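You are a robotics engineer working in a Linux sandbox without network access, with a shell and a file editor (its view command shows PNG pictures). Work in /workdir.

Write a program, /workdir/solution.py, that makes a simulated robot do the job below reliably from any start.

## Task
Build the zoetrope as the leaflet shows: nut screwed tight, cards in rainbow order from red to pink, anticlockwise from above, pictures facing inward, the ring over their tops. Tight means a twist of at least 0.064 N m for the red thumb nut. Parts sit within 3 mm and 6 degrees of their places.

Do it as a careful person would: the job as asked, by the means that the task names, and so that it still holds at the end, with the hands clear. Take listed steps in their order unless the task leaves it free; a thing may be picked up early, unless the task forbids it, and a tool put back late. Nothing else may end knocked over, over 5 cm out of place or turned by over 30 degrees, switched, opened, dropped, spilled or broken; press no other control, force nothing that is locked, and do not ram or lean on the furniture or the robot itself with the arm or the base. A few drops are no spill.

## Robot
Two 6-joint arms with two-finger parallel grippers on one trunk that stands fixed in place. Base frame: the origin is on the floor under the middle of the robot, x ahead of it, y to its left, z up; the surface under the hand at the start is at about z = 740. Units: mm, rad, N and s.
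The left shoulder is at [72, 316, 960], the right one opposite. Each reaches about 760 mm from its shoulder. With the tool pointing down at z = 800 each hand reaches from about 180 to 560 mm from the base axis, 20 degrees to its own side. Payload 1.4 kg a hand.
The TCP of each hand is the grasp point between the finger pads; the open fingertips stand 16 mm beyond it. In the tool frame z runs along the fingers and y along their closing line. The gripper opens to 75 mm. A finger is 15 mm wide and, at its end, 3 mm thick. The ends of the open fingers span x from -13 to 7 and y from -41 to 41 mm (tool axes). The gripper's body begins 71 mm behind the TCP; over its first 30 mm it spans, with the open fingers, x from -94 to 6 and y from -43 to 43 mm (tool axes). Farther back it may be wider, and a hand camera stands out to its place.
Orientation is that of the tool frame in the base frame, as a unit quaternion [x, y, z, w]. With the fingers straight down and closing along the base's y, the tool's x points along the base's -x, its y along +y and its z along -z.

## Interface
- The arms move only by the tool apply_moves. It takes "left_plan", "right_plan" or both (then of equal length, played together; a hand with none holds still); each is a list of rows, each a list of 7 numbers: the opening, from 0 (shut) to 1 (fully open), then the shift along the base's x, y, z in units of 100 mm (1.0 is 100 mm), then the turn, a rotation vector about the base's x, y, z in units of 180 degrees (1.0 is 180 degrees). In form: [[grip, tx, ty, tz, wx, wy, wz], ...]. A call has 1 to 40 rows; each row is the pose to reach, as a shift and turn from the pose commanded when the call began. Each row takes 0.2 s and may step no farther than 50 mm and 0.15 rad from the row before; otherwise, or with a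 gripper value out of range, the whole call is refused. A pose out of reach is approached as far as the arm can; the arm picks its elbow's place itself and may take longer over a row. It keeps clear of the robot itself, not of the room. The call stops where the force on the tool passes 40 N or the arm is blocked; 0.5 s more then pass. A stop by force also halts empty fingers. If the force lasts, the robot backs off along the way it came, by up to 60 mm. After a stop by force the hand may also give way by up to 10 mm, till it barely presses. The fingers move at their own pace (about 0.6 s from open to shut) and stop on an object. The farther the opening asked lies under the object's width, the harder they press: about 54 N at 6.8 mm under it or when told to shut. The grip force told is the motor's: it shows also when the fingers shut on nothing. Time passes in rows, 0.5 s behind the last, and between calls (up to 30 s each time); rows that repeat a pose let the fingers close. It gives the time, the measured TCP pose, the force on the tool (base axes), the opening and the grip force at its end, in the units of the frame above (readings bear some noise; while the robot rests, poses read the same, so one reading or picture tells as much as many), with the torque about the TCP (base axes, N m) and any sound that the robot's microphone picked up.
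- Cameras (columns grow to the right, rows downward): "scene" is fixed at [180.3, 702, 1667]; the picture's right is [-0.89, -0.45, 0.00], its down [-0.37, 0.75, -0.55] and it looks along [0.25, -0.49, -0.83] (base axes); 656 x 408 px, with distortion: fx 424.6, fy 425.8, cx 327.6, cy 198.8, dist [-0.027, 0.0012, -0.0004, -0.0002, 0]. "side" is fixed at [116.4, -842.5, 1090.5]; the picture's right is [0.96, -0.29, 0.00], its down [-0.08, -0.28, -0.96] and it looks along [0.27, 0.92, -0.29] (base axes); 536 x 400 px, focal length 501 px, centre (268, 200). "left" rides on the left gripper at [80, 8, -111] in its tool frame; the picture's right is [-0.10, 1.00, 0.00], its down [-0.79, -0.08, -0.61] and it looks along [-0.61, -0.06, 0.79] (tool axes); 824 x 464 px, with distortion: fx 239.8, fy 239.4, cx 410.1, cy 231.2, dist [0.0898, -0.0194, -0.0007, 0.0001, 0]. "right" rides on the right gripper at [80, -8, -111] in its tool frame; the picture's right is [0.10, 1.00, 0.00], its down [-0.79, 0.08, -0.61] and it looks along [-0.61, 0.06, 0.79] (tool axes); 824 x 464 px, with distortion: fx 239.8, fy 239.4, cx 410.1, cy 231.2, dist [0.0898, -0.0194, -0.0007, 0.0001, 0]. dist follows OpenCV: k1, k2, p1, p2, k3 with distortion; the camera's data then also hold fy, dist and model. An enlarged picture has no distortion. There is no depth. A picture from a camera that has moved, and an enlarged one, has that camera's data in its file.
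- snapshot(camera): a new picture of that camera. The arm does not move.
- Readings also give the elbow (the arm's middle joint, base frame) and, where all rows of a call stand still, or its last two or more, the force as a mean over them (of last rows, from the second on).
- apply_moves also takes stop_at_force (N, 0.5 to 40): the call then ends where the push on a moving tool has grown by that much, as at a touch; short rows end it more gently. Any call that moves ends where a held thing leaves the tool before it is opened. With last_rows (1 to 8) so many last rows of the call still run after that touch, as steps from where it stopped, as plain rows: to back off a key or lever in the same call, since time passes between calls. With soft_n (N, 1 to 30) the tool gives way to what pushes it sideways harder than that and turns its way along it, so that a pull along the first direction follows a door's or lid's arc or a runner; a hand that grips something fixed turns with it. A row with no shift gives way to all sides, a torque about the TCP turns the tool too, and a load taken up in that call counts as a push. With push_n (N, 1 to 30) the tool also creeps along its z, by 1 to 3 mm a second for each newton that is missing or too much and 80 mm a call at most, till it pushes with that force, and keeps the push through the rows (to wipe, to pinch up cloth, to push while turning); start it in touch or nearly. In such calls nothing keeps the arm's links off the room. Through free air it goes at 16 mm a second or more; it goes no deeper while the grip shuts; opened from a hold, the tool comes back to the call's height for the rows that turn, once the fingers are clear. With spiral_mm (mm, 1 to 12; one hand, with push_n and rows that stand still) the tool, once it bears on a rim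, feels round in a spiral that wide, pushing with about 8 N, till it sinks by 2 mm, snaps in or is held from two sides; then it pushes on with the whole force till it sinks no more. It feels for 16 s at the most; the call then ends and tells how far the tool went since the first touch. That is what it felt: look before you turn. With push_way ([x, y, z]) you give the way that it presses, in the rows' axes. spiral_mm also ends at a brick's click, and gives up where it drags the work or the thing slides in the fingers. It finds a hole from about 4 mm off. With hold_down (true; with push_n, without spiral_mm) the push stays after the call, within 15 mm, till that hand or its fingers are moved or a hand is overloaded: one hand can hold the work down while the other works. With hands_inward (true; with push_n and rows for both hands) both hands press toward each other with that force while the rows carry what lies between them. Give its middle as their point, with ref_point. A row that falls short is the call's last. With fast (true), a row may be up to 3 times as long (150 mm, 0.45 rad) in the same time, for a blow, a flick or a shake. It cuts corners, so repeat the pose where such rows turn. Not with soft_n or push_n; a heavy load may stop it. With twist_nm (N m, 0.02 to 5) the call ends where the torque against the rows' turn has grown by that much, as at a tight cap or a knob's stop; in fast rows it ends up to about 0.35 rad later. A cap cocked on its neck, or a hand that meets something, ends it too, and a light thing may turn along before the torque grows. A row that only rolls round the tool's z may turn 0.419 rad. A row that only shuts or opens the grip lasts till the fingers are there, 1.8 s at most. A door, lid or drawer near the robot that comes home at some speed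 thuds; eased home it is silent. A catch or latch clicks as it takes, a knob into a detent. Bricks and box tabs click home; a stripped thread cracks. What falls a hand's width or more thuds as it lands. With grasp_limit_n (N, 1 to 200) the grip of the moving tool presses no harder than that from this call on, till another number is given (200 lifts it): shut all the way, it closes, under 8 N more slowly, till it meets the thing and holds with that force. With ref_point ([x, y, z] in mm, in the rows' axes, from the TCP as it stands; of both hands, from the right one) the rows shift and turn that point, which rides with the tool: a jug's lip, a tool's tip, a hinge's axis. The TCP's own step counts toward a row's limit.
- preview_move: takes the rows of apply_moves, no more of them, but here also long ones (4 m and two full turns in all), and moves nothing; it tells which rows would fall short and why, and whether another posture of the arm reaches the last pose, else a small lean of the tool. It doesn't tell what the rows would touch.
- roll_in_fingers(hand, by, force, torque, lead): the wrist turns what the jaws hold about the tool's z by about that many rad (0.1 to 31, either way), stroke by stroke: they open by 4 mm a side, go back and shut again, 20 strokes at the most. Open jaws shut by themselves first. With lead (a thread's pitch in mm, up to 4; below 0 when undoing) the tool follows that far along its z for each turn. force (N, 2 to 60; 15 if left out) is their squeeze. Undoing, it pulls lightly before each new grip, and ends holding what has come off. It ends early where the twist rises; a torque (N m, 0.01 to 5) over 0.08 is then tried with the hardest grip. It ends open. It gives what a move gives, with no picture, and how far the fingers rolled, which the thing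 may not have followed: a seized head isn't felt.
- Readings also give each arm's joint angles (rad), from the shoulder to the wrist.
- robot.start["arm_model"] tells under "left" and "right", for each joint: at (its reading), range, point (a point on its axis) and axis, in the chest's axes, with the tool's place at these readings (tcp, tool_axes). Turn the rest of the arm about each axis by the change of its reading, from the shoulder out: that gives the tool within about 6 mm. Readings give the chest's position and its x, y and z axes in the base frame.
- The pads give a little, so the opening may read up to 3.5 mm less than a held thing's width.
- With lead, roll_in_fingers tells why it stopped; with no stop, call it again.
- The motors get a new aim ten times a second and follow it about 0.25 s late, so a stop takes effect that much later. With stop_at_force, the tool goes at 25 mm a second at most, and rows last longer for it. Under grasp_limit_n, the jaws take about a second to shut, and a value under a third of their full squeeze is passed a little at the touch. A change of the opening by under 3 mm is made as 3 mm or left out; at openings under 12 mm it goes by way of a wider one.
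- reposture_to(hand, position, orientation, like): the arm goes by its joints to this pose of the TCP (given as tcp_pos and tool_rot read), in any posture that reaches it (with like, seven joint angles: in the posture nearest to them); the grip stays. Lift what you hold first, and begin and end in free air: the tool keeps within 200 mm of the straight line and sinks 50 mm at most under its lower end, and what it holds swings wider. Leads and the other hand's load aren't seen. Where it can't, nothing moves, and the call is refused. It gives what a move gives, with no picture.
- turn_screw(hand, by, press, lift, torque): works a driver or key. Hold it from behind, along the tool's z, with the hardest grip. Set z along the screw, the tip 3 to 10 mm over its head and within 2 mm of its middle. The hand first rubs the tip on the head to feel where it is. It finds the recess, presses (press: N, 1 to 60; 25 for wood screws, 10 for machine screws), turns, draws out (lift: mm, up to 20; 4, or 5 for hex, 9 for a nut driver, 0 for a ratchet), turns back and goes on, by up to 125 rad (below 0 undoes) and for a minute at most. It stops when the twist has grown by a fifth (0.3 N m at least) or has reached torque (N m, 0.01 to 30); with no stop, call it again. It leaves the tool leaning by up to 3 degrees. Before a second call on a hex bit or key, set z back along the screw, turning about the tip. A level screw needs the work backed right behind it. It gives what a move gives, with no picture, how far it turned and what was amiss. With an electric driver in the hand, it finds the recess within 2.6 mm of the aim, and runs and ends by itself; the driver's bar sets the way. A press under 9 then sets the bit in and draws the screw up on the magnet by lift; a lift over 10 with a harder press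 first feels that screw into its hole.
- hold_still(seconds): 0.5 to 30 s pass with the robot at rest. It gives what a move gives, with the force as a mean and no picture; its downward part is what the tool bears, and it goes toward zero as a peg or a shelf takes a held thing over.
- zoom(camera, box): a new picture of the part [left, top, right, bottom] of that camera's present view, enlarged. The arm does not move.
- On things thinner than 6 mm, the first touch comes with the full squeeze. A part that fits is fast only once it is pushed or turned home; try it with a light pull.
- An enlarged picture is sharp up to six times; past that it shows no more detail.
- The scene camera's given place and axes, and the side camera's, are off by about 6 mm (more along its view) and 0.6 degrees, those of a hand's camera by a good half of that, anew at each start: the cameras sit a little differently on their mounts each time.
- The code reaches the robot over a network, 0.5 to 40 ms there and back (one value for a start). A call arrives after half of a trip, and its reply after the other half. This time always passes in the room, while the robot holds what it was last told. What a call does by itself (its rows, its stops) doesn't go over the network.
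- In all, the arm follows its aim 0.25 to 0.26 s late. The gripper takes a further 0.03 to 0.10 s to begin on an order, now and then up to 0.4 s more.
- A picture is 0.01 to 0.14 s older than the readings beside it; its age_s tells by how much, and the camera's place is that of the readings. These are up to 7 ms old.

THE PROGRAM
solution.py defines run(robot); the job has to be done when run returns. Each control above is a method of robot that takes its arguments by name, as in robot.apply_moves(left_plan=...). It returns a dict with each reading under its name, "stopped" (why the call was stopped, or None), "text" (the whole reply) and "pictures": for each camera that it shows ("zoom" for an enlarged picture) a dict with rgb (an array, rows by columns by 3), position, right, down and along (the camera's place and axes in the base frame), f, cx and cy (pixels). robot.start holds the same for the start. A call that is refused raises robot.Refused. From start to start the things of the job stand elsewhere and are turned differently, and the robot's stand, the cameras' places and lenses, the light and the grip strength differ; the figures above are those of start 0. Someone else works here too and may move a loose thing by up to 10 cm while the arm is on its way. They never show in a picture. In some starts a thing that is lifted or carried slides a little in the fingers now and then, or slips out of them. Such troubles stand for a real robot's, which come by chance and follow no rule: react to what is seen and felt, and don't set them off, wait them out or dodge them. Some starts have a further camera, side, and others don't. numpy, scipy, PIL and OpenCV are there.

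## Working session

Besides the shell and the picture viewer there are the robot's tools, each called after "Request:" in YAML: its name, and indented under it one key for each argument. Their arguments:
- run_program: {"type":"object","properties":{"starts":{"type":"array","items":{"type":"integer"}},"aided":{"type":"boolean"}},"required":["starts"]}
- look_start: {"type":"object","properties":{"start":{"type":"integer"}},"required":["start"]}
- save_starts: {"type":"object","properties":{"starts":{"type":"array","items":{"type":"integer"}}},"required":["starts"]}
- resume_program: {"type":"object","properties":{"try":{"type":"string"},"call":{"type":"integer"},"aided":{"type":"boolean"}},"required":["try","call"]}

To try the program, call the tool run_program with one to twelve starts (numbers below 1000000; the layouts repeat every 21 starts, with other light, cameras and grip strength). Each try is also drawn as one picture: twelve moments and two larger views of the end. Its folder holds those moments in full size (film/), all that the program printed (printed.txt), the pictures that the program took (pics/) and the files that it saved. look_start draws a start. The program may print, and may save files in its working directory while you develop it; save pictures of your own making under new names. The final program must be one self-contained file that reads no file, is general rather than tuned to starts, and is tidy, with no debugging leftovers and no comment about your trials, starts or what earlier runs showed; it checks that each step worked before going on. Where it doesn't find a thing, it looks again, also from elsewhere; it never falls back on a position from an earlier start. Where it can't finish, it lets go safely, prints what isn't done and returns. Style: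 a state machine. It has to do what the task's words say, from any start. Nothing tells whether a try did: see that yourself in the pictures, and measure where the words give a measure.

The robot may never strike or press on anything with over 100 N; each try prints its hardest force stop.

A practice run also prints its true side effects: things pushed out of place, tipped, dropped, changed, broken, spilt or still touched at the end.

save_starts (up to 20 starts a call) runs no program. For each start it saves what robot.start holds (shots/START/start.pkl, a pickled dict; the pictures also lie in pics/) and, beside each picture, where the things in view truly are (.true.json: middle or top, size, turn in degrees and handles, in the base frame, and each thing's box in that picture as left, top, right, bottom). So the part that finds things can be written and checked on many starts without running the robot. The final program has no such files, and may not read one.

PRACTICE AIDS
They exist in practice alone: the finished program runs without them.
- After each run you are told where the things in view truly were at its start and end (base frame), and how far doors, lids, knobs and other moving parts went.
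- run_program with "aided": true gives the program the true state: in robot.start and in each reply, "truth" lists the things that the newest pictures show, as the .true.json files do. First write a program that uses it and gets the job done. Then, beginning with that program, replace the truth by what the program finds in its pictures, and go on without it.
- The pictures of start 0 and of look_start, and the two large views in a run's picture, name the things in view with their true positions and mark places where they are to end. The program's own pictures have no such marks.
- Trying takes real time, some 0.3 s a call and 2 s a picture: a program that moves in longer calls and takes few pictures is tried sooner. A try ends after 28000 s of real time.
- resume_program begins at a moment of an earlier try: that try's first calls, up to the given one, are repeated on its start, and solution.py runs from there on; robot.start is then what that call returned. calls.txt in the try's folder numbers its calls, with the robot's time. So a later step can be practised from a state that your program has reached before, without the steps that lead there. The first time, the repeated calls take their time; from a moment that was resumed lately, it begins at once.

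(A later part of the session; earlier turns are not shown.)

View /workdir/tmp/m.png

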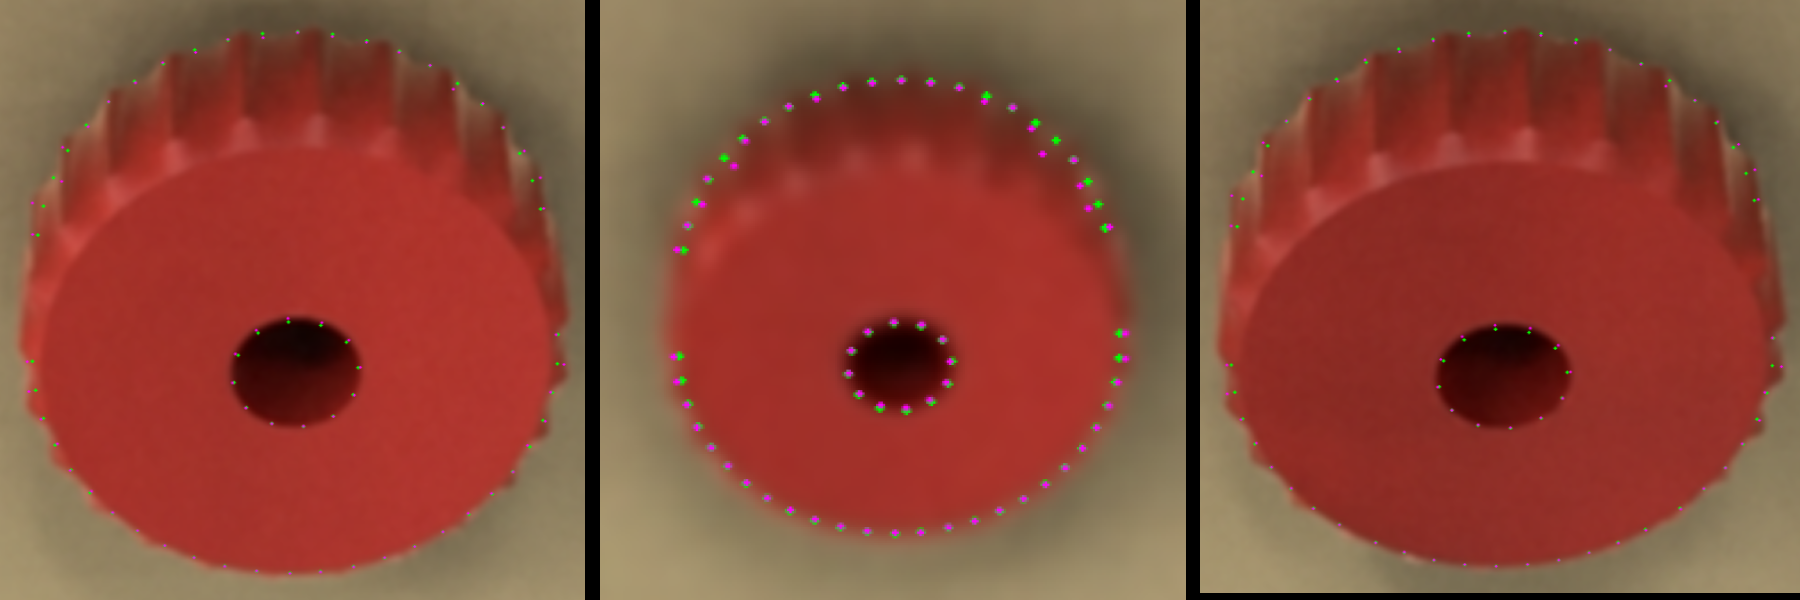

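```bash
cd /workdir && ls -la . src dev && wc -l src/*.py
```

```text
.:
total 96
drwxr-xr-x  9 agent agent  4096 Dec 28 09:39 .
drwxr-xr-x 22 root  root   4096 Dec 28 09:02 ..
drwxr-xr-x  2 agent agent  4096 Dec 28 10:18 dev
drwxr-xr-x  2 agent agent  4096 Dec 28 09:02 pics
drwxr-xr-x 22 agent agent  4096 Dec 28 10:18 runs
drwxr-xr-x 22 agent agent  4096 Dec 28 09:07 shots
-rw-r--r--  1 agent agent 57168 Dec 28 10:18 solution.py
drwxr-xr-x  2 agent agent  4096 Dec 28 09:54 src
drwxr-xr-x  3 agent agent  4096 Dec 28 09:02 start0
drwxr-xr-x  2 agent agent  4096 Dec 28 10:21 tmp

dev:
total 92
drwxr-xr-x 2 agent agent 4096 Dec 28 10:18 .
drwxr-xr-x 9 agent agent 4096 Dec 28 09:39 ..
-rw-r--r-- 1 agent agent 2342 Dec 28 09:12 base.py
-rw-r--r-- 1 agent agent  598 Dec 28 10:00 build.py
-rw-r--r-- 1 agent agent 2200 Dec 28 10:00 common.py
-rw-r--r-- 1 agent agent 1222 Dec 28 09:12 e1.py
-rw-r--r-- 1 agent agent 1485 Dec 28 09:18 e2.py
-rw-r--r-- 1 agent agent 1638 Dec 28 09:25 e3.py
-rw-r--r-- 1 agent agent 1001 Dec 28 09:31 e4.py
-rw-r--r-- 1 agent agent  758 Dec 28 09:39 e5.py
-rw-r--r-- 1 agent agent 2617 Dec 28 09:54 e6.py
-rw-r--r-- 1 agent agent 1418 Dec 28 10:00 e7.py
-rw-r--r-- 1 agent agent 2039 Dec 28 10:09 e8.py
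-rw-r--r-- 1 agent agent 1150 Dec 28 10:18 e9.py
-rw-r--r-- 1 agent agent 2068 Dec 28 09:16 kin.py
-rw-r--r-- 1 agent agent 1699 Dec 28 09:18 kin_core.py
-rw-r--r-- 1 agent agent 1278 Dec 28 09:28 models.py
-rw-r--r-- 1 agent agent 3155 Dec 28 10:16 off.py
-rw-r--r-- 1 agent agent  699 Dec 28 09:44 ps.py
-rw-r--r-- 1 agent agent 2813 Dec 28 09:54 rec.py
-rw-r--r-- 1 agent agent  891 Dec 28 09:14 sheet.py
-rw-r--r-- 1 agent agent 5207 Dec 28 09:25 vis.py

src:
total 60
drwxr-xr-x 2 agent agent  4096 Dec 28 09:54 .
drwxr-xr-x 9 agent agent  4096 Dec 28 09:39 ..
-rw-r--r-- 1 agent agent  3004 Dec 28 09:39 00_head.py
-rw-r--r-- 1 agent agent 12565 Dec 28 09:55 10_arm.py
-rw-r--r-- 1 agent agent 12070 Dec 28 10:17 20_picture.py
-rw-r--r-- 1 agent agent  3645 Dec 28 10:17 25_shapes.py
-rw-r--r-- 1 agent agent  3662 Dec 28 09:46 30_chart.py
-rw-r--r-- 1 agent agent  7954 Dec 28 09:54 40_calibration.py
-rw-r--r-- 1 agent agent  4069 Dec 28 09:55 50_bench.py
  107 src/00_head.py
  285 src/10_arm.py
  237 src/20_picture.py
   89 src/25_shapes.py
   79 src/30_chart.py
  148 src/40_calibration.py
   80 src/50_bench.py
 1025 total
```

```bash
cd /workdir && cat src/00_head.py src/10_arm.py
```

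```text
"""Builds the zoetrope of the leaflet with two soft arms and their hand cameras.

The program surveys the table, calibrates both arms on what it sees, and then runs a
state machine through the leaflet's steps. Every pick and every fit is aimed by a
close look and checked afterwards. Units are mm, rad and N, in the base frame.
"""
import itertools
import math

import cv2
import numpy as np
from scipy.spatial import ConvexHull

DEG = math.pi / 180
TABLE = 740.0
UP = np.array([0.0, 0.0, 1.0])


class Trouble(Exception):
    """A step did not work out."""


# ---------------------------------------------------------------- rigid motions

def turn(vector):
    """Rotation matrix of a rotation vector."""
    return cv2.Rodrigues(np.array(vector, float))[0]


def turn_vector(matrix):
    """Rotation vector of a rotation matrix."""
    axis = np.array([matrix[2, 1] - matrix[1, 2], matrix[0, 2] - matrix[2, 0],
                     matrix[1, 0] - matrix[0, 1]]) / 2
    sine, cosine = np.linalg.norm(axis), (np.trace(matrix) - 1) / 2
    if sine < 1e-4 and cosine < 0:
        return cv2.Rodrigues(np.array(matrix))[0].ravel()
    return axis * (math.atan2(sine, cosine) / sine) if sine > 1e-12 else axis


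def frame(position=(0, 0, 0), rotation=None):
    """4 x 4 pose from a position and a rotation matrix."""
    pose = np.eye(4)
    pose[:3, 3] = position
    if rotation is not None:
        pose[:3, :3] = rotation
    return pose


def upright(x, y, z=TABLE, yaw=0.0):
    return frame((x, y, z), turn((0, 0, yaw)))


def inverse(pose):
    return frame(-pose[:3, :3].T @ pose[:3, 3], pose[:3, :3].T)


def carry(pose, points):
    """Points given in a frame, as seen from outside it."""
    return np.asarray(points, float) @ pose[:3, :3].T + pose[:3, 3]


def shifted(pose, shift):
    return frame(shift) @ pose


def raised(pose, height):
    return shifted(pose, height * UP)


def nudge(step):
    """Pose of a small motion given as shift and rotation vector."""
    return frame(step[:3], turn(step[3:6]))


def difference(start, end):
    """Shift and rotation vector from one pose to another, in the outer axes."""
    return np.r_[end[:3, 3] - start[:3, 3], turn_vector(end[:3, :3] @ start[:3, :3].T)]


def blend(start, end, share):
    step = difference(start, end) * share
    return frame(start[:3, 3] + step[:3], turn(step[3:]) @ start[:3, :3])


def heading(vector):
    return math.atan2(vector[1], vector[0])


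def wrap(angle, period=2 * math.pi):
    return (angle + period / 2) % period - period / 2


def apart(a, b):
    """Level distance between two points."""
    return math.hypot(a[0] - b[0], a[1] - b[1])


def lean(pose):
    """Angle between a frame's z and the vertical."""
    return math.acos(min(1.0, pose[2, 2]))


def tool_axes(facing, tilt=0.0, roll=0.0):
    """Fingers down with the camera looking along `facing`, tips tilted that way, then rolled."""
    return turn((0, 0, facing)) @ turn((0, -tilt, 0)) @ turn((0, 0, roll)) @ np.diag([-1.0, 1, -1])


# ---------------------------------------------------------------- the hand's shape

TIP = 16.0
PAD_X = -1.0
FULL_OPENING = 75.0


class Hull:
    """A convex solid that tells how far points are outside it."""

    def __init__(self, corners):
        self.corners = np.array(corners, float)
        self.planes = np.unique(ConvexHull(self.corners).equations.round(4), axis=0)

    def distance(self, points):
        return (points @ self.planes[:, :-1].T + self.planes[:, -1]).max(-1)


def box_corners(*spans):
    return np.array(list(itertools.product(*spans)), float)


def finger_corners(opening):
    """Corner sets of the tips and roots of both fingers, in the tool frame."""
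    sections = [(TIP, -7.1, 2.9), (-11.2, -30.0, 7.8), (-58.0, -70.0, 28.0)]
    levels = [box_corners((back, 5.5), (opening / 2, opening / 2 + thick), (z,))
              for z, back, thick in sections]
    return [np.vstack(levels[i:i + 2]) * (1, side, 1) for side in (-1, 1) for i in (0, 1)]


def body_corners(opening):
    wide = max(45.0, opening / 2 + 30)
    return box_corners((-94, 7), (-wide, wide), (-101, -57))


def hand_solids(opening):
    """The hand as convex solids: fingers, body, wrist, camera and its bar."""
    rest = [box_corners((-90, 0), (-45, 45), (-260, -100)),
            box_corners((62, 108), (-24, 24), (-140, -96)),
            box_corners((0, 70), (-14, 14), (-130, -108))]
    return [Hull(c) for c in finger_corners(opening) + [body_corners(opening)] + rest]


# ---------------------------------------------------------------- one arm

JOINTS = [0, 1, 3, 4, 5, 6]
LEAST_ELBOW = 0.5
# Spread of the calibration terms: joint zeros, mount shift and turn, sag, camera turn, tool shift.
FAULT_SPREAD = np.r_[[2 * DEG] * 6, [8.0] * 3, [1 * DEG] * 3, [0.5 * DEG] * 3,
                     [0.35 * DEG] * 3, [1.0] * 3]
USUAL_SAG = np.array([0.2, 0.6, 0.5]) * DEG


def quaternion_matrix(quaternion):
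    x, y, z, w = np.array(quaternion, float) / np.linalg.norm(quaternion)
    skew = np.array([[0, -z, y], [z, 0, -x], [-y, x, 0]])
    return np.eye(3) + 2 * w * skew + 2 * skew @ skew


def nearest_rotation(matrix):
    u, _, vt = np.linalg.svd(np.array(matrix, float))
    return u @ vt


class Arm:
    """Kinematics, calibration, motion and camera of one arm.

    `chain` gives poses as the robot reads them, `tool` where the fingers truly are.
    """

    def __init__(self, robot, name):
        self.robot, self.name = robot, name
        model, chest = robot.start["arm_model"][name], np.array(robot.start["chest position"])
        self.zero = np.array(model["at"])[JOINTS]
        self.limits = np.array(model["range"])[JOINTS] + (0.03, -0.03)
        self.limits[2, 0] = LEAST_ELBOW
        self.pivots = np.array(model["point"])[JOINTS] + chest
        self.axes = np.array(model["axis"])[JOINTS]
        self.axes /= np.linalg.norm(self.axes, axis=1)[:, None]
        self.home = frame(model["tcp"] + chest, nearest_rotation(model["tool_axes"]).T)
        self.base = self.pivots[0]
        self.side = math.copysign(1, self.base[1])
        self.faults = np.zeros(len(FAULT_SPREAD))
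        self.read(robot.start)
        self.aim, self.grip = self.joints.copy(), self.opening
        self.lens = Picture(robot.start["pictures"][name])
        self.mount = inverse(self.chain(self.joints)[0]) @ self.lens.read_pose
        self.camera_shift = np.zeros(3)
        self.load, self.hold, self.parked = None, None, False
        self.table_tone = np.array([0.1, 0.24, 4.9])

    # -- kinematics

    def chain(self, joints):
        """Tool pose, joint axes and joint points of the ideal arm."""
        pose, axes, pivots = np.eye(4), [], []
        for axis, pivot, angle in zip(self.axes, self.pivots, joints - self.zero):
            axes.append(pose[:3, :3] @ axis)
            pivots.append(carry(pose, pivot))
            rotation = turn(axis * angle)
            pose = pose @ frame(pivot - rotation @ pivot, rotation)
        return pose @ self.home, np.array(axes), np.array(pivots)

    def tool(self, joints, faults=None):
        """True tool pose at these joint readings."""
        faults = self.faults if faults is None else faults
        pivots = self.chain(joints)[2]
        outward = pivots[1, :2] - self.base[:2]
        levers = (pivots[5, :2] - pivots[1:4, :2]) @ outward / np.linalg.norm(outward)
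        bent = joints + faults[:6] + np.r_[0, (USUAL_SAG + faults[12:15]) * levers / 400, 0, 0]
        mounting = frame(self.base) @ nudge(faults[6:12]) @ frame(-self.base)
        return mounting @ self.chain(bent)[0] @ frame(faults[18:21])

    def camera_in_tool(self, faults=None):
        faults = self.faults if faults is None else faults
        return frame(TIP * UP, turn(faults[15:18])) @ shifted(self.mount, self.camera_shift - TIP * UP)

    def solve(self, pose, seed=None, as_read=False):
        """Joint readings that bring the tool to a pose, or None where it is out of reach."""
        joints = self.first_guess(pose) if seed is None else seed.copy()
        weights = np.array([1, 1, 1, 200, 200, 200.0])
        low, high = (-np.inf, np.inf) if as_read else self.limits.T
        last = np.inf
        for count in range(30):
            ideal, axes, pivots = self.chain(joints)
            error = difference(ideal if as_read else self.tool(joints), pose) * weights
            size = np.linalg.norm(error)
            if size < 0.02:
                return joints
            if count > 5 and size > 0.9 * last:
                break
            last = size
            jacobian = np.vstack([np.cross(axes, ideal[:3, 3] - pivots).T, axes.T]) * weights[:, None]
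            step = np.linalg.solve(jacobian.T @ jacobian + 9 * np.eye(6), jacobian.T @ error)
            joints = np.clip(joints + step * min(1, 0.5 / np.abs(step).max()), low, high)
        return joints if as_read else None

    def first_guess(self, pose):
        wrist = carry(pose, (-44, 0, -200))
        joints = np.array([heading(wrist - self.base) * self.axes[0, 2], 0.6, 1.3, 1.0, math.pi / 2, 0])
        ideal, axes, _ = self.chain(joints)
        rest = ideal[:3, :3].T @ pose[:3, :3]
        roll = math.atan2(rest[1, 0] - rest[0, 1], rest[0, 0] + rest[1, 1])
        joints[5] = np.clip(roll * np.sign(axes[5] @ ideal[:3, 2]), -2, 2)
        return joints

    def bearing(self, point):
        return heading(np.asarray(point)[:2] - self.base[:2])

    def distance(self, point):
        return apart(point, self.base)

    def polar(self, bearing, radius, z, tilt=0.0, roll=0.0, swivel=0.0):
        """A tool pose given round the arm's base; `swivel` turns the tilted tool about the vertical."""
        position = (self.base[0] + radius * math.cos(bearing), self.base[1] + radius * math.sin(bearing), z)
        return frame(position, tool_axes(bearing + swivel, tilt, roll))

    # -- readings

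    def read(self, reply):
        name = self.name
        pose = frame(reply[name + "_tcp_pos"], quaternion_matrix(reply[name + "_tool_rot"]))
        self.joints = self.solve(pose, np.array(reply[name + "_joint angles"])[JOINTS], as_read=True)
        self.opening = reply[name + "_opening"]
        self.reply = reply

    @property
    def pose(self):
        return self.tool(self.joints)

    @property
    def aimed(self):
        return self.tool(self.aim)

    # -- motion

    def play(self, path, grip=None, **options):
        """Runs through joint readings, one a row. Tells why it was stopped, if it was."""
        self.grip = self.grip if grip is None else grip
        for first in range(0, len(path), 40):
            part, origin = path[first:first + 40], self.chain(self.aim)[0]
            steps = [difference(origin, self.chain(joints)[0]) for joints in part]
            rows = [[min(1.0, self.grip / FULL_OPENING), *(s[:3] / 100), *(s[3:] / math.pi)] for s in steps]
            reply = self.robot.apply_moves(**{self.name + "_plan": np.array(rows).tolist()}, **options)
            self.read(reply)
            self.aim = (self.joints if reply["stopped"] else part[-1]).copy()
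            if reply["stopped"]:
                return reply["stopped"]
        return None

    def paced(self, along, length, angle, pace):
        """Rows along a path from share 0 to 1, eased at both ends; `pace` is in mm a row."""
        count = max(1, math.ceil(1.3 * max(length / pace, angle / min(0.12, pace / 100))))
        while True:
            times = np.arange(1, count + 1) / count
            path = [along(t - 0.3 * math.sin(2 * math.pi * t) / (2 * math.pi)) for t in times]
            poses = [self.chain(joints)[0] for joints in [self.aim] + path]
            steps = np.array([difference(a, b) for a, b in zip(poses, poses[1:])])
            if np.linalg.norm(steps[:, :3], axis=1).max() < 48 and np.linalg.norm(steps[:, 3:], axis=1).max() < 0.145:
                return path
            count = math.ceil(count * 1.2)

    def line(self, goal, pace):
        """Rows of a straight move from the aimed pose."""
        start, last = self.aimed, [self.aim]

        def along(share):
            last[0] = self.solve(blend(start, goal, share), last[0])
            if last[0] is None:
                raise Trouble(f"the {self.name} arm cannot reach along its way")
            return last[0]

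        step = difference(start, goal)
        return self.paced(along, np.linalg.norm(step[:3]), np.linalg.norm(step[3:]), pace)

    def move(self, goal, pace=15.0, grip=None, **options):
        return self.play(self.line(goal, pace), grip, **options)

    def move_by(self, shift, pace=8.0, grip=None, **options):
        return self.move(shifted(self.aimed, shift), pace, grip, **options)

    def steer(self, goal, pace=8.0, **options):
        """Moves so that the tool itself, which trails its aim, comes to a pose."""
        step, aimed = difference(self.pose, goal), self.aimed
        return self.move(frame(aimed[:3, 3] + step[:3], turn(step[3:]) @ aimed[:3, :3]), pace, **options)

    def settle(self, goal, within=0.6):
        for _ in range(3):
            step = difference(self.pose, goal)
            if np.linalg.norm(step[:3]) < within and np.linalg.norm(step[3:]) < within * DEG:
                return
            self.steer(goal)

    def drawn_in(self, pose, seed=None):
        """Joint readings for a pose, drawn toward the base as far as the reach demands."""
        inward = np.r_[self.base[:2] - pose[:2, 3], 0] / self.distance(pose[:3, 3])
        for pull in range(0, 260, 15):
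            joints = self.solve(shifted(pose, pull * inward), seed)
            if joints is not None:
                return joints
        return seed

    def above(self, joints, height):
        pose = self.tool(joints)
        return self.drawn_in(raised(pose, max(0.0, height - pose[2, 3])), joints)

    def through(self, stations, pace=38.0):
        """Rows from the aimed joint readings by way of others."""
        stations = np.array([self.aim] + stations)
        poses = [self.chain(joints)[0] for joints in stations]
        steps = np.array([difference(a, b) for a, b in zip(poses, poses[1:])])
        rows = np.maximum(np.linalg.norm(steps[:, :3], axis=1) / pace, np.linalg.norm(steps[:, 3:], axis=1) / 0.14)
        marks = np.r_[0, np.cumsum(rows + 1e-6)]

        def along(share):
            return np.array([np.interp(share * marks[-1], marks, column) for column in stations.T])

        return self.paced(along, marks[-1] * pace, 0.0, pace)

    def set_grip(self, opening, **options):
        return self.play([self.aim], opening, **options)

    # -- camera

    def snapshot(self):
        return self.placed(self.robot.snapshot(camera=self.name)["pictures"][self.name])

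    def close_up(self, points):
        """An enlarged picture that holds these points."""
        seen = carry(inverse(self.pose @ self.camera_in_tool()), points)
        pixels = self.lens.pixels(seen)
        size = np.array([self.lens.width, self.lens.height], float)
        half = size / 2 * np.clip((np.ptp(pixels, axis=0) / size).max(), 1 / 6, 0.8)
        middle = np.clip((pixels.min(0) + pixels.max(0)) / 2, half, size - half)
        box = [int(v) for v in np.r_[middle - half, middle + half].round()]
        return self.placed(self.robot.zoom(camera=self.name, box=box)["pictures"]["zoom"])

    def placed(self, data):
        picture = Picture(data)
        picture.arm, picture.opening = self, self.opening
        picture.joints = self.solve(picture.read_pose @ inverse(self.mount), self.joints, as_read=True)
        picture.locate()
        return picture
```

```bash
cd /workdir && cat src/20_picture.py src/25_shapes.py src/30_chart.py
```

```text
# ---------------------------------------------------------------- pictures and edges

# Ways in which the colour changes when an outline is crossed outward. Weights that sum
# to zero act on logarithms, so shadows and colour casts do not show in them.
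LIGHTER = np.array([1, 1, 1]) / 3
WARMER = np.array([1.0, 0, -1])
LESS_RED = np.array([-1.0, 1, 0])
WIDEST_VIEW = 1.8


class Picture:
    """A picture from a hand camera, with its lens and its pose."""

    def __init__(self, data):
        self.image = cv2.GaussianBlur(data["rgb"].astype(np.float32), (0, 0), 0.7)
        self.height, self.width = self.image.shape[:2]
        self.read_pose = frame(data["position"], nearest_rotation([data[k] for k in ("right", "down", "along")]).T)
        self.focal = np.array([data["f"], data.get("fy", data["f"])])
        self.centre = np.array([data["cx"], data["cy"]]) - 0.5
        self.distortion = data.get("dist", [0] * 5)

    def locate(self):
        """Works out the true pose and what the hand hides, by the arm's present calibration."""
        in_tool = self.arm.camera_in_tool()
        self.tool = self.arm.tool(self.joints)
        self.pose = self.tool @ in_tool
        self.blind = []
        for corners in finger_corners(self.opening) + [body_corners(self.opening)]:
            seen = carry(inverse(in_tool), corners)
            self.blind.append(Hull(seen[:, :2] / seen[:, 2:]))

    def pixels(self, seen):
        """Pixel positions of points in the camera's frame."""
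        depth = np.maximum(seen[..., 2], 1.0)
        x, y = seen[..., 0] / depth, seen[..., 1] / depth
        k1, k2, p1, p2, k3 = self.distortion
        r2 = x * x + y * y
        capped = np.minimum(r2, WIDEST_VIEW ** 2)
        gain = 1 + capped * (k1 + capped * (k2 + capped * k3))
        bent = [x * gain + 2 * p1 * x * y + p2 * (r2 + 2 * x * x), y * gain + p1 * (r2 + 2 * y * y) + 2 * p2 * x * y]
        return np.stack(bent, -1) * self.focal + self.centre

    def pixel_of(self, point):
        return self.pixels(carry(inverse(self.pose), point))

    def on_table(self, pixel, z=TABLE + 8):
        """The point at a height that shows at a pixel."""
        slopes = np.zeros(2)
        for _ in range(20):
            slopes += (pixel - self.pixels(np.r_[slopes, 1] * 100)) / self.focal * 0.8
        ray = self.pose[:3, :3] @ np.r_[slopes, 1]
        return self.pose[:3, 3] + ray * (z - self.pose[2, 3]) / min(ray[2], -0.05)

    def shows(self, seen, margin=0.015):
        """Which points in the camera's frame are in the picture and not behind the hand."""
        slopes = seen[..., :2] / np.maximum(seen[..., 2:], 1.0)
        pixels = self.pixels(seen)
        shown = (seen[..., 2] > 20) & (np.linalg.norm(slopes, axis=-1) < WIDEST_VIEW)
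        shown &= ((pixels > 3) & (pixels < (self.width - 4, self.height - 4))).all(-1)
        for hull in self.blind if margin is not None else []:
            shown &= hull.distance(slopes) > margin
        return shown

    def sample(self, pixels):
        grid = pixels.reshape(len(pixels), -1, 2).astype(np.float32)
        colours = cv2.remap(self.image, grid, None, cv2.INTER_LINEAR, borderMode=cv2.BORDER_REPLICATE)
        return colours.reshape(*pixels.shape[:-1], 3)

    def colours(self, points):
        """Logarithmic colours at points of the room, and which of them are in view."""
        seen = carry(inverse(self.pose), points)
        return np.log(self.sample(self.pixels(seen)) + 6), self.shows(seen)

    def edge_offsets(self, pixels, normals, change, reach):
        """Distance to the best edge along each normal, and that edge's strength."""
        places = np.arange(-reach - 1.5, reach + 1.51, 0.5)
        across = pixels[:, None] + places[None, :, None] * normals[:, None]
        along = (normals[:, ::-1] * (1, -1))[:, None]
        profile = sum(self.sample(across + k * along) for k in (-1, 0, 1)) / 3
        if abs(change.sum()) < 1e-6:
            signal = np.log(profile + 10) @ change
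        else:
            signal = profile @ change
            signal /= np.abs(signal).max(1, keepdims=True) + 10
        slope, places = (signal[:, 3:] - signal[:, :-3]) / 1.5, (places[3:] + places[:-3]) / 2
        before, peak, after = slope[:, :-2], slope[:, 1:-1], slope[:, 2:]
        strength = np.where((peak >= before) & (peak >= after), peak, 0)
        offsets = places[1:-1] + 0.25 * (before - after) / np.minimum(before - 2 * peak + after, -1e-9)
        best = np.arange(len(pixels)), np.argmax(strength * np.exp(-0.5 * (places[1:-1] / (1.2 * reach)) ** 2), 1)
        return offsets[best], strength[best]


class Outline:
    """Points on an edge of a thing, their tangents, a point on the inner side, and the colour change."""

    def __init__(self, points, tangents, inner, change):
        self.points, self.change = np.array(points, float), change
        self.tangents = np.broadcast_to(np.array(tangents, float), self.points.shape)
        self.inner = np.broadcast_to(np.array(inner, float), self.points.shape)

    def only(self, keep):
        return Outline(self.points[keep], self.tangents[keep], self.inner[keep], self.change)


def joined(outlines):
    parts = [np.vstack([getattr(o, key) for o in outlines]) for key in ("points", "tangents", "inner")]
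    return Outline(*parts, outlines[0].change)


def segment(start, end, count, inner, change, margin=0.1):
    start, end = np.array(start, float), np.array(end, float)
    shares = np.linspace(margin, 1 - margin, count)[:, None] if count > 1 else np.array([[0.5]])
    return Outline(start + shares * (end - start), (end - start) / np.linalg.norm(end - start), inner, change)


def ring_points(radius, z, count, phase=0.0):
    angles = phase + (np.arange(count) + 0.5) * 2 * math.pi / count
    return np.c_[radius * np.cos(angles), radius * np.sin(angles), np.broadcast_to(z, count)]


def circle(radius, z, count, change):
    points = ring_points(radius, z, count)
    return Outline(points, np.cross(UP, points) / radius, (0, 0, z), change)


def turned(profile, eye, count, change):
    """Contour of a turned shape. Its profile runs up the outside, as corners (radius, z)."""
    profile, parts = np.array(profile, float), []
    spokes = ring_points(1, 0, count, heading(eye))
    runs = np.diff(profile, axis=0)
    normals = [run[1] * spokes - run[0] * UP for run in runs / np.linalg.norm(runs, axis=1)[:, None]]
    for (radius, z), before, after in zip(profile[1:], normals, normals[1:]):
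        points = radius * spokes + z * UP
        on_contour = ((eye - points) * before).sum(1) * ((eye - points) * after).sum(1) < 0
        parts.append(Outline(points, np.cross(UP, spokes), points - before - after, change).only(on_contour))
    return joined(parts)


def flanks(radius, low, high, eye, count, change):
    """The two straight sides of an upright cylinder."""
    opening = math.acos(min(0.9, radius / math.hypot(*eye[:2])))
    sides = radius * np.array([(math.cos(a), math.sin(a), 0) for a in heading(eye) + np.array([-opening, opening])])
    return joined([segment(side + low * UP, side + high * UP, count, (0, 0, low), change) for side in sides])


def box_contour(size, eye, counts, change):
    """Contour of a box that stands on the origin."""
    half = np.array(size) / 2
    middle, parts = half * UP, []
    for axis in range(3):
        i, j = (k for k in range(3) if k != axis)
        for a, b in itertools.product((-1, 1), repeat=2):
            if (a * (eye - middle)[i] > half[i]) != (b * (eye - middle)[j] > half[j]):
                point, run = middle.copy(), np.eye(3)[axis] * half
                point[i] += a * half[i]
                point[j] += b * half[j]
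                parts.append(segment(point - run, point + run, counts[axis], middle, change, 0.05))
    return joined(parts)


class Sighting:
    """Points of one thing, and the lines in one picture on which they were seen."""

    def __init__(self, picture, points, targets, normals, expected=0):
        self.picture, self.expected = picture, expected
        self.points, self.targets, self.normals = points, targets, normals

    @classmethod
    def of_edges(cls, picture, in_camera, outlines, reach, margin=0.015):
        found, expected = [(np.zeros((0, 3)), np.zeros((0, 2)), np.zeros((0, 2)))], 0
        for outline in outlines(inverse(in_camera)[:3, 3]):
            outline = outline.only(picture.shows(carry(in_camera, outline.points), margin))
            if not len(outline.points):
                continue
            expected += len(outline.points)
            pixels, ahead, inner = (picture.pixels(carry(in_camera, p)) for p in (
                outline.points, outline.points + 0.2 * outline.tangents, outline.inner))
            normals = (ahead - pixels)[:, ::-1] * (1, -1)
            normals /= np.linalg.norm(normals, axis=1)[:, None] + 1e-9
            normals *= np.sign(((pixels - inner) * normals).sum(1))[:, None]
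            offsets, strength = picture.edge_offsets(pixels, normals, outline.change, reach)
            keep = strength > 0.018
            found.append((outline.points[keep], (pixels + offsets[:, None] * normals)[keep], normals[keep]))
        return cls(picture, *(np.vstack(part) for part in zip(*found)), expected)

    @classmethod
    def of_middle(cls, picture, pixel):
        return cls(picture, np.array([8 * UP] * 2), np.array([pixel] * 2), np.eye(2))

    def misses(self, in_camera, shift=0.0):
        return ((self.picture.pixels(carry(in_camera, self.points) + shift) - self.targets) * self.normals).sum(1)

    def normal_equations(self, in_camera, tolerance):
        """Robust least squares for a small motion of the thing in its own frame."""
        misses = self.misses(in_camera)
        slopes = np.stack([self.misses(in_camera, 0.05 * in_camera[:3, k]) - misses for k in range(3)], 1) / 0.05
        jacobian = np.c_[slopes, np.cross(self.points, slopes)]
        weights = 1 / (1 + (misses / tolerance) ** 2) ** 2 / (1 + len(misses) / 30) / max(0.4, tolerance / 2) ** 2
        return jacobian.T @ (jacobian * weights[:, None]), jacobian.T @ (misses * weights)

    def hits(self, in_camera, within):
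        return int((np.abs(self.misses(in_camera)) < within).sum())


class Fit:
    """Pose of a thing by its edges, from a guess that is good to `spread` along the thing's axes.

    The edges are first sought within `reach` mm. `share` is the part of them that was met.
    """

    def __init__(self, picture, guess, outlines, spread, reach, margin=0.015, camera=None):
        in_camera = inverse(picture.pose if camera is None else camera) @ guess
        middle = np.vstack([outline.points for outline in outlines(inverse(in_camera)[:3, 3])]).mean(0)
        scale = picture.focal[0] / np.linalg.norm(carry(in_camera, middle))
        prior, step = np.diag(1 / np.array(spread, float) ** 2), np.zeros(6)
        for pixels in np.geomspace(max(3.0, reach * scale), 2.5, 5):
            sighting = Sighting.of_edges(picture, in_camera @ nudge(step), outlines, pixels, margin)
            for tolerance in (pixels, pixels / 2, pixels / 3):
                matrix, vector = sighting.normal_equations(in_camera @ nudge(step), tolerance)
                step = step - np.linalg.solve(matrix + prior, vector + prior @ step)
        self.pose, self.step = guess @ nudge(step), step
        self.share = sighting.hits(in_camera @ nudge(step), max(1.2, 0.3 * scale)) / max(8, sighting.expected)


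def finger_outlines(opening):
    """Contour of both fingers as their own camera sees them."""
    parts = []
    for side in (-1, 1):
        def at(x, thick, z):
            return x, side * (opening / 2 + thick), z
        runs = [(at(5.44, 0.6, TIP), at(5.44, 2.2, TIP), 3), (at(5.44, 2.78, TIP), at(5.37, 7.67, -11.2), 10),
                (at(5.37, 7.67, -11.2), at(5.45, 21.73, -45), 8), (at(4.5, 0, TIP), at(-6, 0, 15.9), 5),
                (at(-7.05, 0, 15.87), at(-30.3, 0.52, -12), 10)]
        parts += [segment(a, b, count, at(0, 2, -5), LIGHTER) for a, b, count in runs]
    return lambda eye: [joined(parts)]


# ---------------------------------------------------------------- the parts' shapes
# Each part's frame has its origin under its middle and z up.

SLOT_APOTHEM, SLOT_LENGTH, SLOT_WIDTH, DISC_TOP = 67.1, 46.6, 3.2, 18.0
RACK_SIZE = (270.0, 50.0, 18.0)
CARD_WIDTH, CARD_THICKNESS, CARD_HEIGHT = 46.0, 2.5, 85.0


def stand_outlines(eye):
    return [turned([(0, 0), (60.8, 0), (62, 1.2), (62, 12.4), (60.8, 13.6), (14, 28)], eye, 48, -WARMER)]


def turntable_outlines(eye):
    return [turned([(0, 0), (76, 0), (77, 1), (77, 16.8), (75.9, 17.9), (0, 17.9)], eye, 48, WARMER)]


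def ring_outlines(eye):
    return [turned([(68, 0), (79, 0), (79.5, 0.5), (79.5, 15), (78.5, 16), (59.5, 16), (58.6, 15.1), (58.6, 0),
                    (68, 0)], eye, 48, LIGHTER)]


def collar_outlines(eye):
    return [turned([(0, 0), (10.1, 0), (10.75, 0.65), (10.75, 11.35), (10.1, 12), (0, 12)], eye, 24, -WARMER)]


def nut_outlines(eye):
    return [turned([(0, 4), (13.7, 4), (13.7, 12.9), (12.85, 14), (0, 14)], eye, 32, LESS_RED)]


def rack_outlines(eye):
    return [box_contour(RACK_SIZE, eye, (16, 4, 2), -WARMER)]


def lathe(*profile):
    """Points on a turned shape, given its corners as (radius, z)."""
    points = []
    for start, end in zip(profile, profile[1:]):
        for radius, z in np.linspace(start, end, 2 + int(math.dist(start, end) / 8)):
            points.append(ring_points(radius, z, max(6, int(radius))))
    return np.vstack(points)


def slab(length, width, height):
    """Points on the top and the sides of a box that stands on the origin."""
    spans = [np.linspace(low, high, 2 + int((high - low) / 8))
             for low, high in ((-length / 2, length / 2), (-width / 2, width / 2), (0, height))]
    points = box_corners(*spans)
    return points[(np.abs(points) >= np.array([length / 2, width / 2, height]) - 0.01).any(1)]


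class Kind:
    """How a kind of thing looks and how it is held.

    `floor` is the height to which the fingertips go, `width` what they close on, `squeeze` in N.
    """

    def __init__(self, material, radii, outlines, surface, width, floor, squeeze):
        self.material, (self.inner, self.outer) = material, radii
        self.outlines, self.surface = outlines, surface
        self.width, self.floor, self.squeeze = width, floor, squeeze
        self.height = surface[:, 2].max()
        self.corners = (box_corners(*zip(surface.min(0), surface.max(0))) if outlines in (None, rack_outlines) else
                        np.vstack([ring_points(1.04 * self.outer, z, 12) for z in (0, self.height)]))


KINDS = {
    "stand": Kind("wood", (0, 62), stand_outlines,
                  lathe((62, 0), (62, 13), (14, 28), (14, 38), (4, 38), (4, 115)), 8, 70, 200),
    "turntable": Kind("white", (0, 77), turntable_outlines,
                      lathe((77, 0), (77, 18), (16, 18), (16, 40), (4, 40)), 32, 22, 200),
    "ring": Kind("black", (58, 80), ring_outlines, lathe((58, 0), (58, 16), (80, 16), (80, 0)), 21, 3, 200),
    "collar": Kind("brass", (3, 11), collar_outlines, lathe((11, 0), (11, 12), (4, 12)), 22, 3, 200),
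    "nut": Kind("red", (0, 14), nut_outlines, lathe((9, 0), (14, 4), (14, 14), (3, 14)), 28, 4, 200),
    "rack": Kind("wood", (0, 137), rack_outlines, slab(*RACK_SIZE), 50, 4, 200),
    "card": Kind(None, (0, 23), None, slab(CARD_WIDTH, CARD_THICKNESS, CARD_HEIGHT), 2.5, 65, 200),
}


class Thing:
    def __init__(self, name, pose):
        self.name, self.kind, self.pose = name, KINDS[name], pose

    @property
    def place(self):
        return self.pose[:3, 3]

    @property
    def surface(self):
        return carry(self.pose, self.kind.surface)
# ---------------------------------------------------------------- finding things by colour

CELL = 3.0
GRID = np.stack(np.broadcast_arrays(np.arange(240, 830, CELL)[:, None], np.arange(-560, 800, CELL), TABLE + 8), -1)
# From logarithms of red, green and blue to a tone: red over green, green over blue, brightness.
TO_TONE = np.array([[1, -1, 0], [0, 1, -1], [1 / 3, 1 / 3, 1 / 3]]).T
# Tones of the materials against the table's: lower and upper bounds.
MATERIALS = {
    "table": ((-0.05, -0.09, -0.8), (0.06, 0.09, 0.5)),
    "wood": ((0.14, 0.10, -0.8), (0.42, 0.48, 0.6)),
    "brass": ((0.04, 0.42, -1.6), (0.42, 2.5, 0.6)),
    "red": ((0.55, -0.6, -1.6), (2.5, 0.2, 0.5)),
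    "white": ((-0.2, -0.36, -0.6), (-0.05, -0.13, 0.9)),
    "black": ((-0.25, -0.55, -3.0), (0.02, -0.12, -0.65)),
}


def table_tone(tones, start):
    """The commonest tone near a first guess."""
    centre = np.array(start[:2])
    for width in (0.15, 0.1, 0.06, 0.04, 0.03):
        weights = np.exp(-0.5 * ((tones[:, :2] - centre) ** 2).sum(1) / width ** 2) + 1e-12
        centre = weights @ tones[:, :2] / weights.sum()
    return np.r_[centre, np.percentile(tones[weights >= 0.5 * weights.max(), 2], 60)]


def is_made_of(material, tones):
    low, high = MATERIALS[material]
    return ((tones > low) & (tones < high)).all(-1)


def annulus(inner, outer):
    span = np.arange(-math.ceil(outer / CELL), math.ceil(outer / CELL) + 1) * CELL
    radii = np.hypot(span[:, None], span)
    return ((radii >= inner) & (radii <= outer)).astype(np.float32)


def peaks(score, least, spacing):
    """Places and heights of the highest separate peaks."""
    score, found = score.copy(), []
    while score.max() > least and len(found) < 6:
        place = GRID[np.unravel_index(score.argmax(), score.shape)]
        distances = np.linalg.norm(GRID - place, axis=-1)
        top = (distances < spacing / 2) & (score > 0.92 * score.max())
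        found.append((GRID[top].mean(0), float(score.max())))
        score[distances < spacing] = 0
    return found


class Chart:
    """A picture laid flat on the table, sorted by material."""

    def __init__(self, picture):
        colours, self.shown = picture.colours(GRID)
        self.tones = colours @ TO_TONE
        middle = self.shown & (GRID[..., 0] > 320) & (GRID[..., 0] < 640)
        rays = picture.pose[:3, 3] - GRID
        self.steepness = (rays[..., 2] / np.linalg.norm(rays, axis=-1)) ** 4
        if middle.sum() > 300:
            picture.arm.table_tone = table_tone(self.tones[middle][::3], picture.arm.table_tone)
        self.tones -= picture.arm.table_tone

    def share(self, material, kernel):
        """The material's share under a kernel, and how much of the kernel is in view."""
        kernel = kernel / kernel.sum()
        matter = (is_made_of(material, self.tones) & self.shown).astype(np.float32)
        total, seen = (cv2.filter2D(m, -1, kernel, borderType=cv2.BORDER_CONSTANT)
                       for m in (matter, self.shown.astype(np.float32)))
        return total / np.maximum(seen, 0.05), seen

    def find(self, kind, least):
        """Where a round thing lies on the bare table."""
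        material, inner, outer = kind.material, kind.inner, kind.outer
        inside, seen = self.share(material, annulus(inner, outer))
        around, around_seen = self.share("table", annulus(outer + 12, outer + 24))
        beyond = self.share(material, annulus(outer + 2, outer + 14))[0]
        score = (inside - beyond) * np.clip(around / 0.6, 0, 1) ** 2
        score *= np.clip(seen / 0.7, 0, 1) * np.clip(around_seen / 0.5, 0, 1)
        return peaks(score, least, max(24.0, 1.5 * outer))
```

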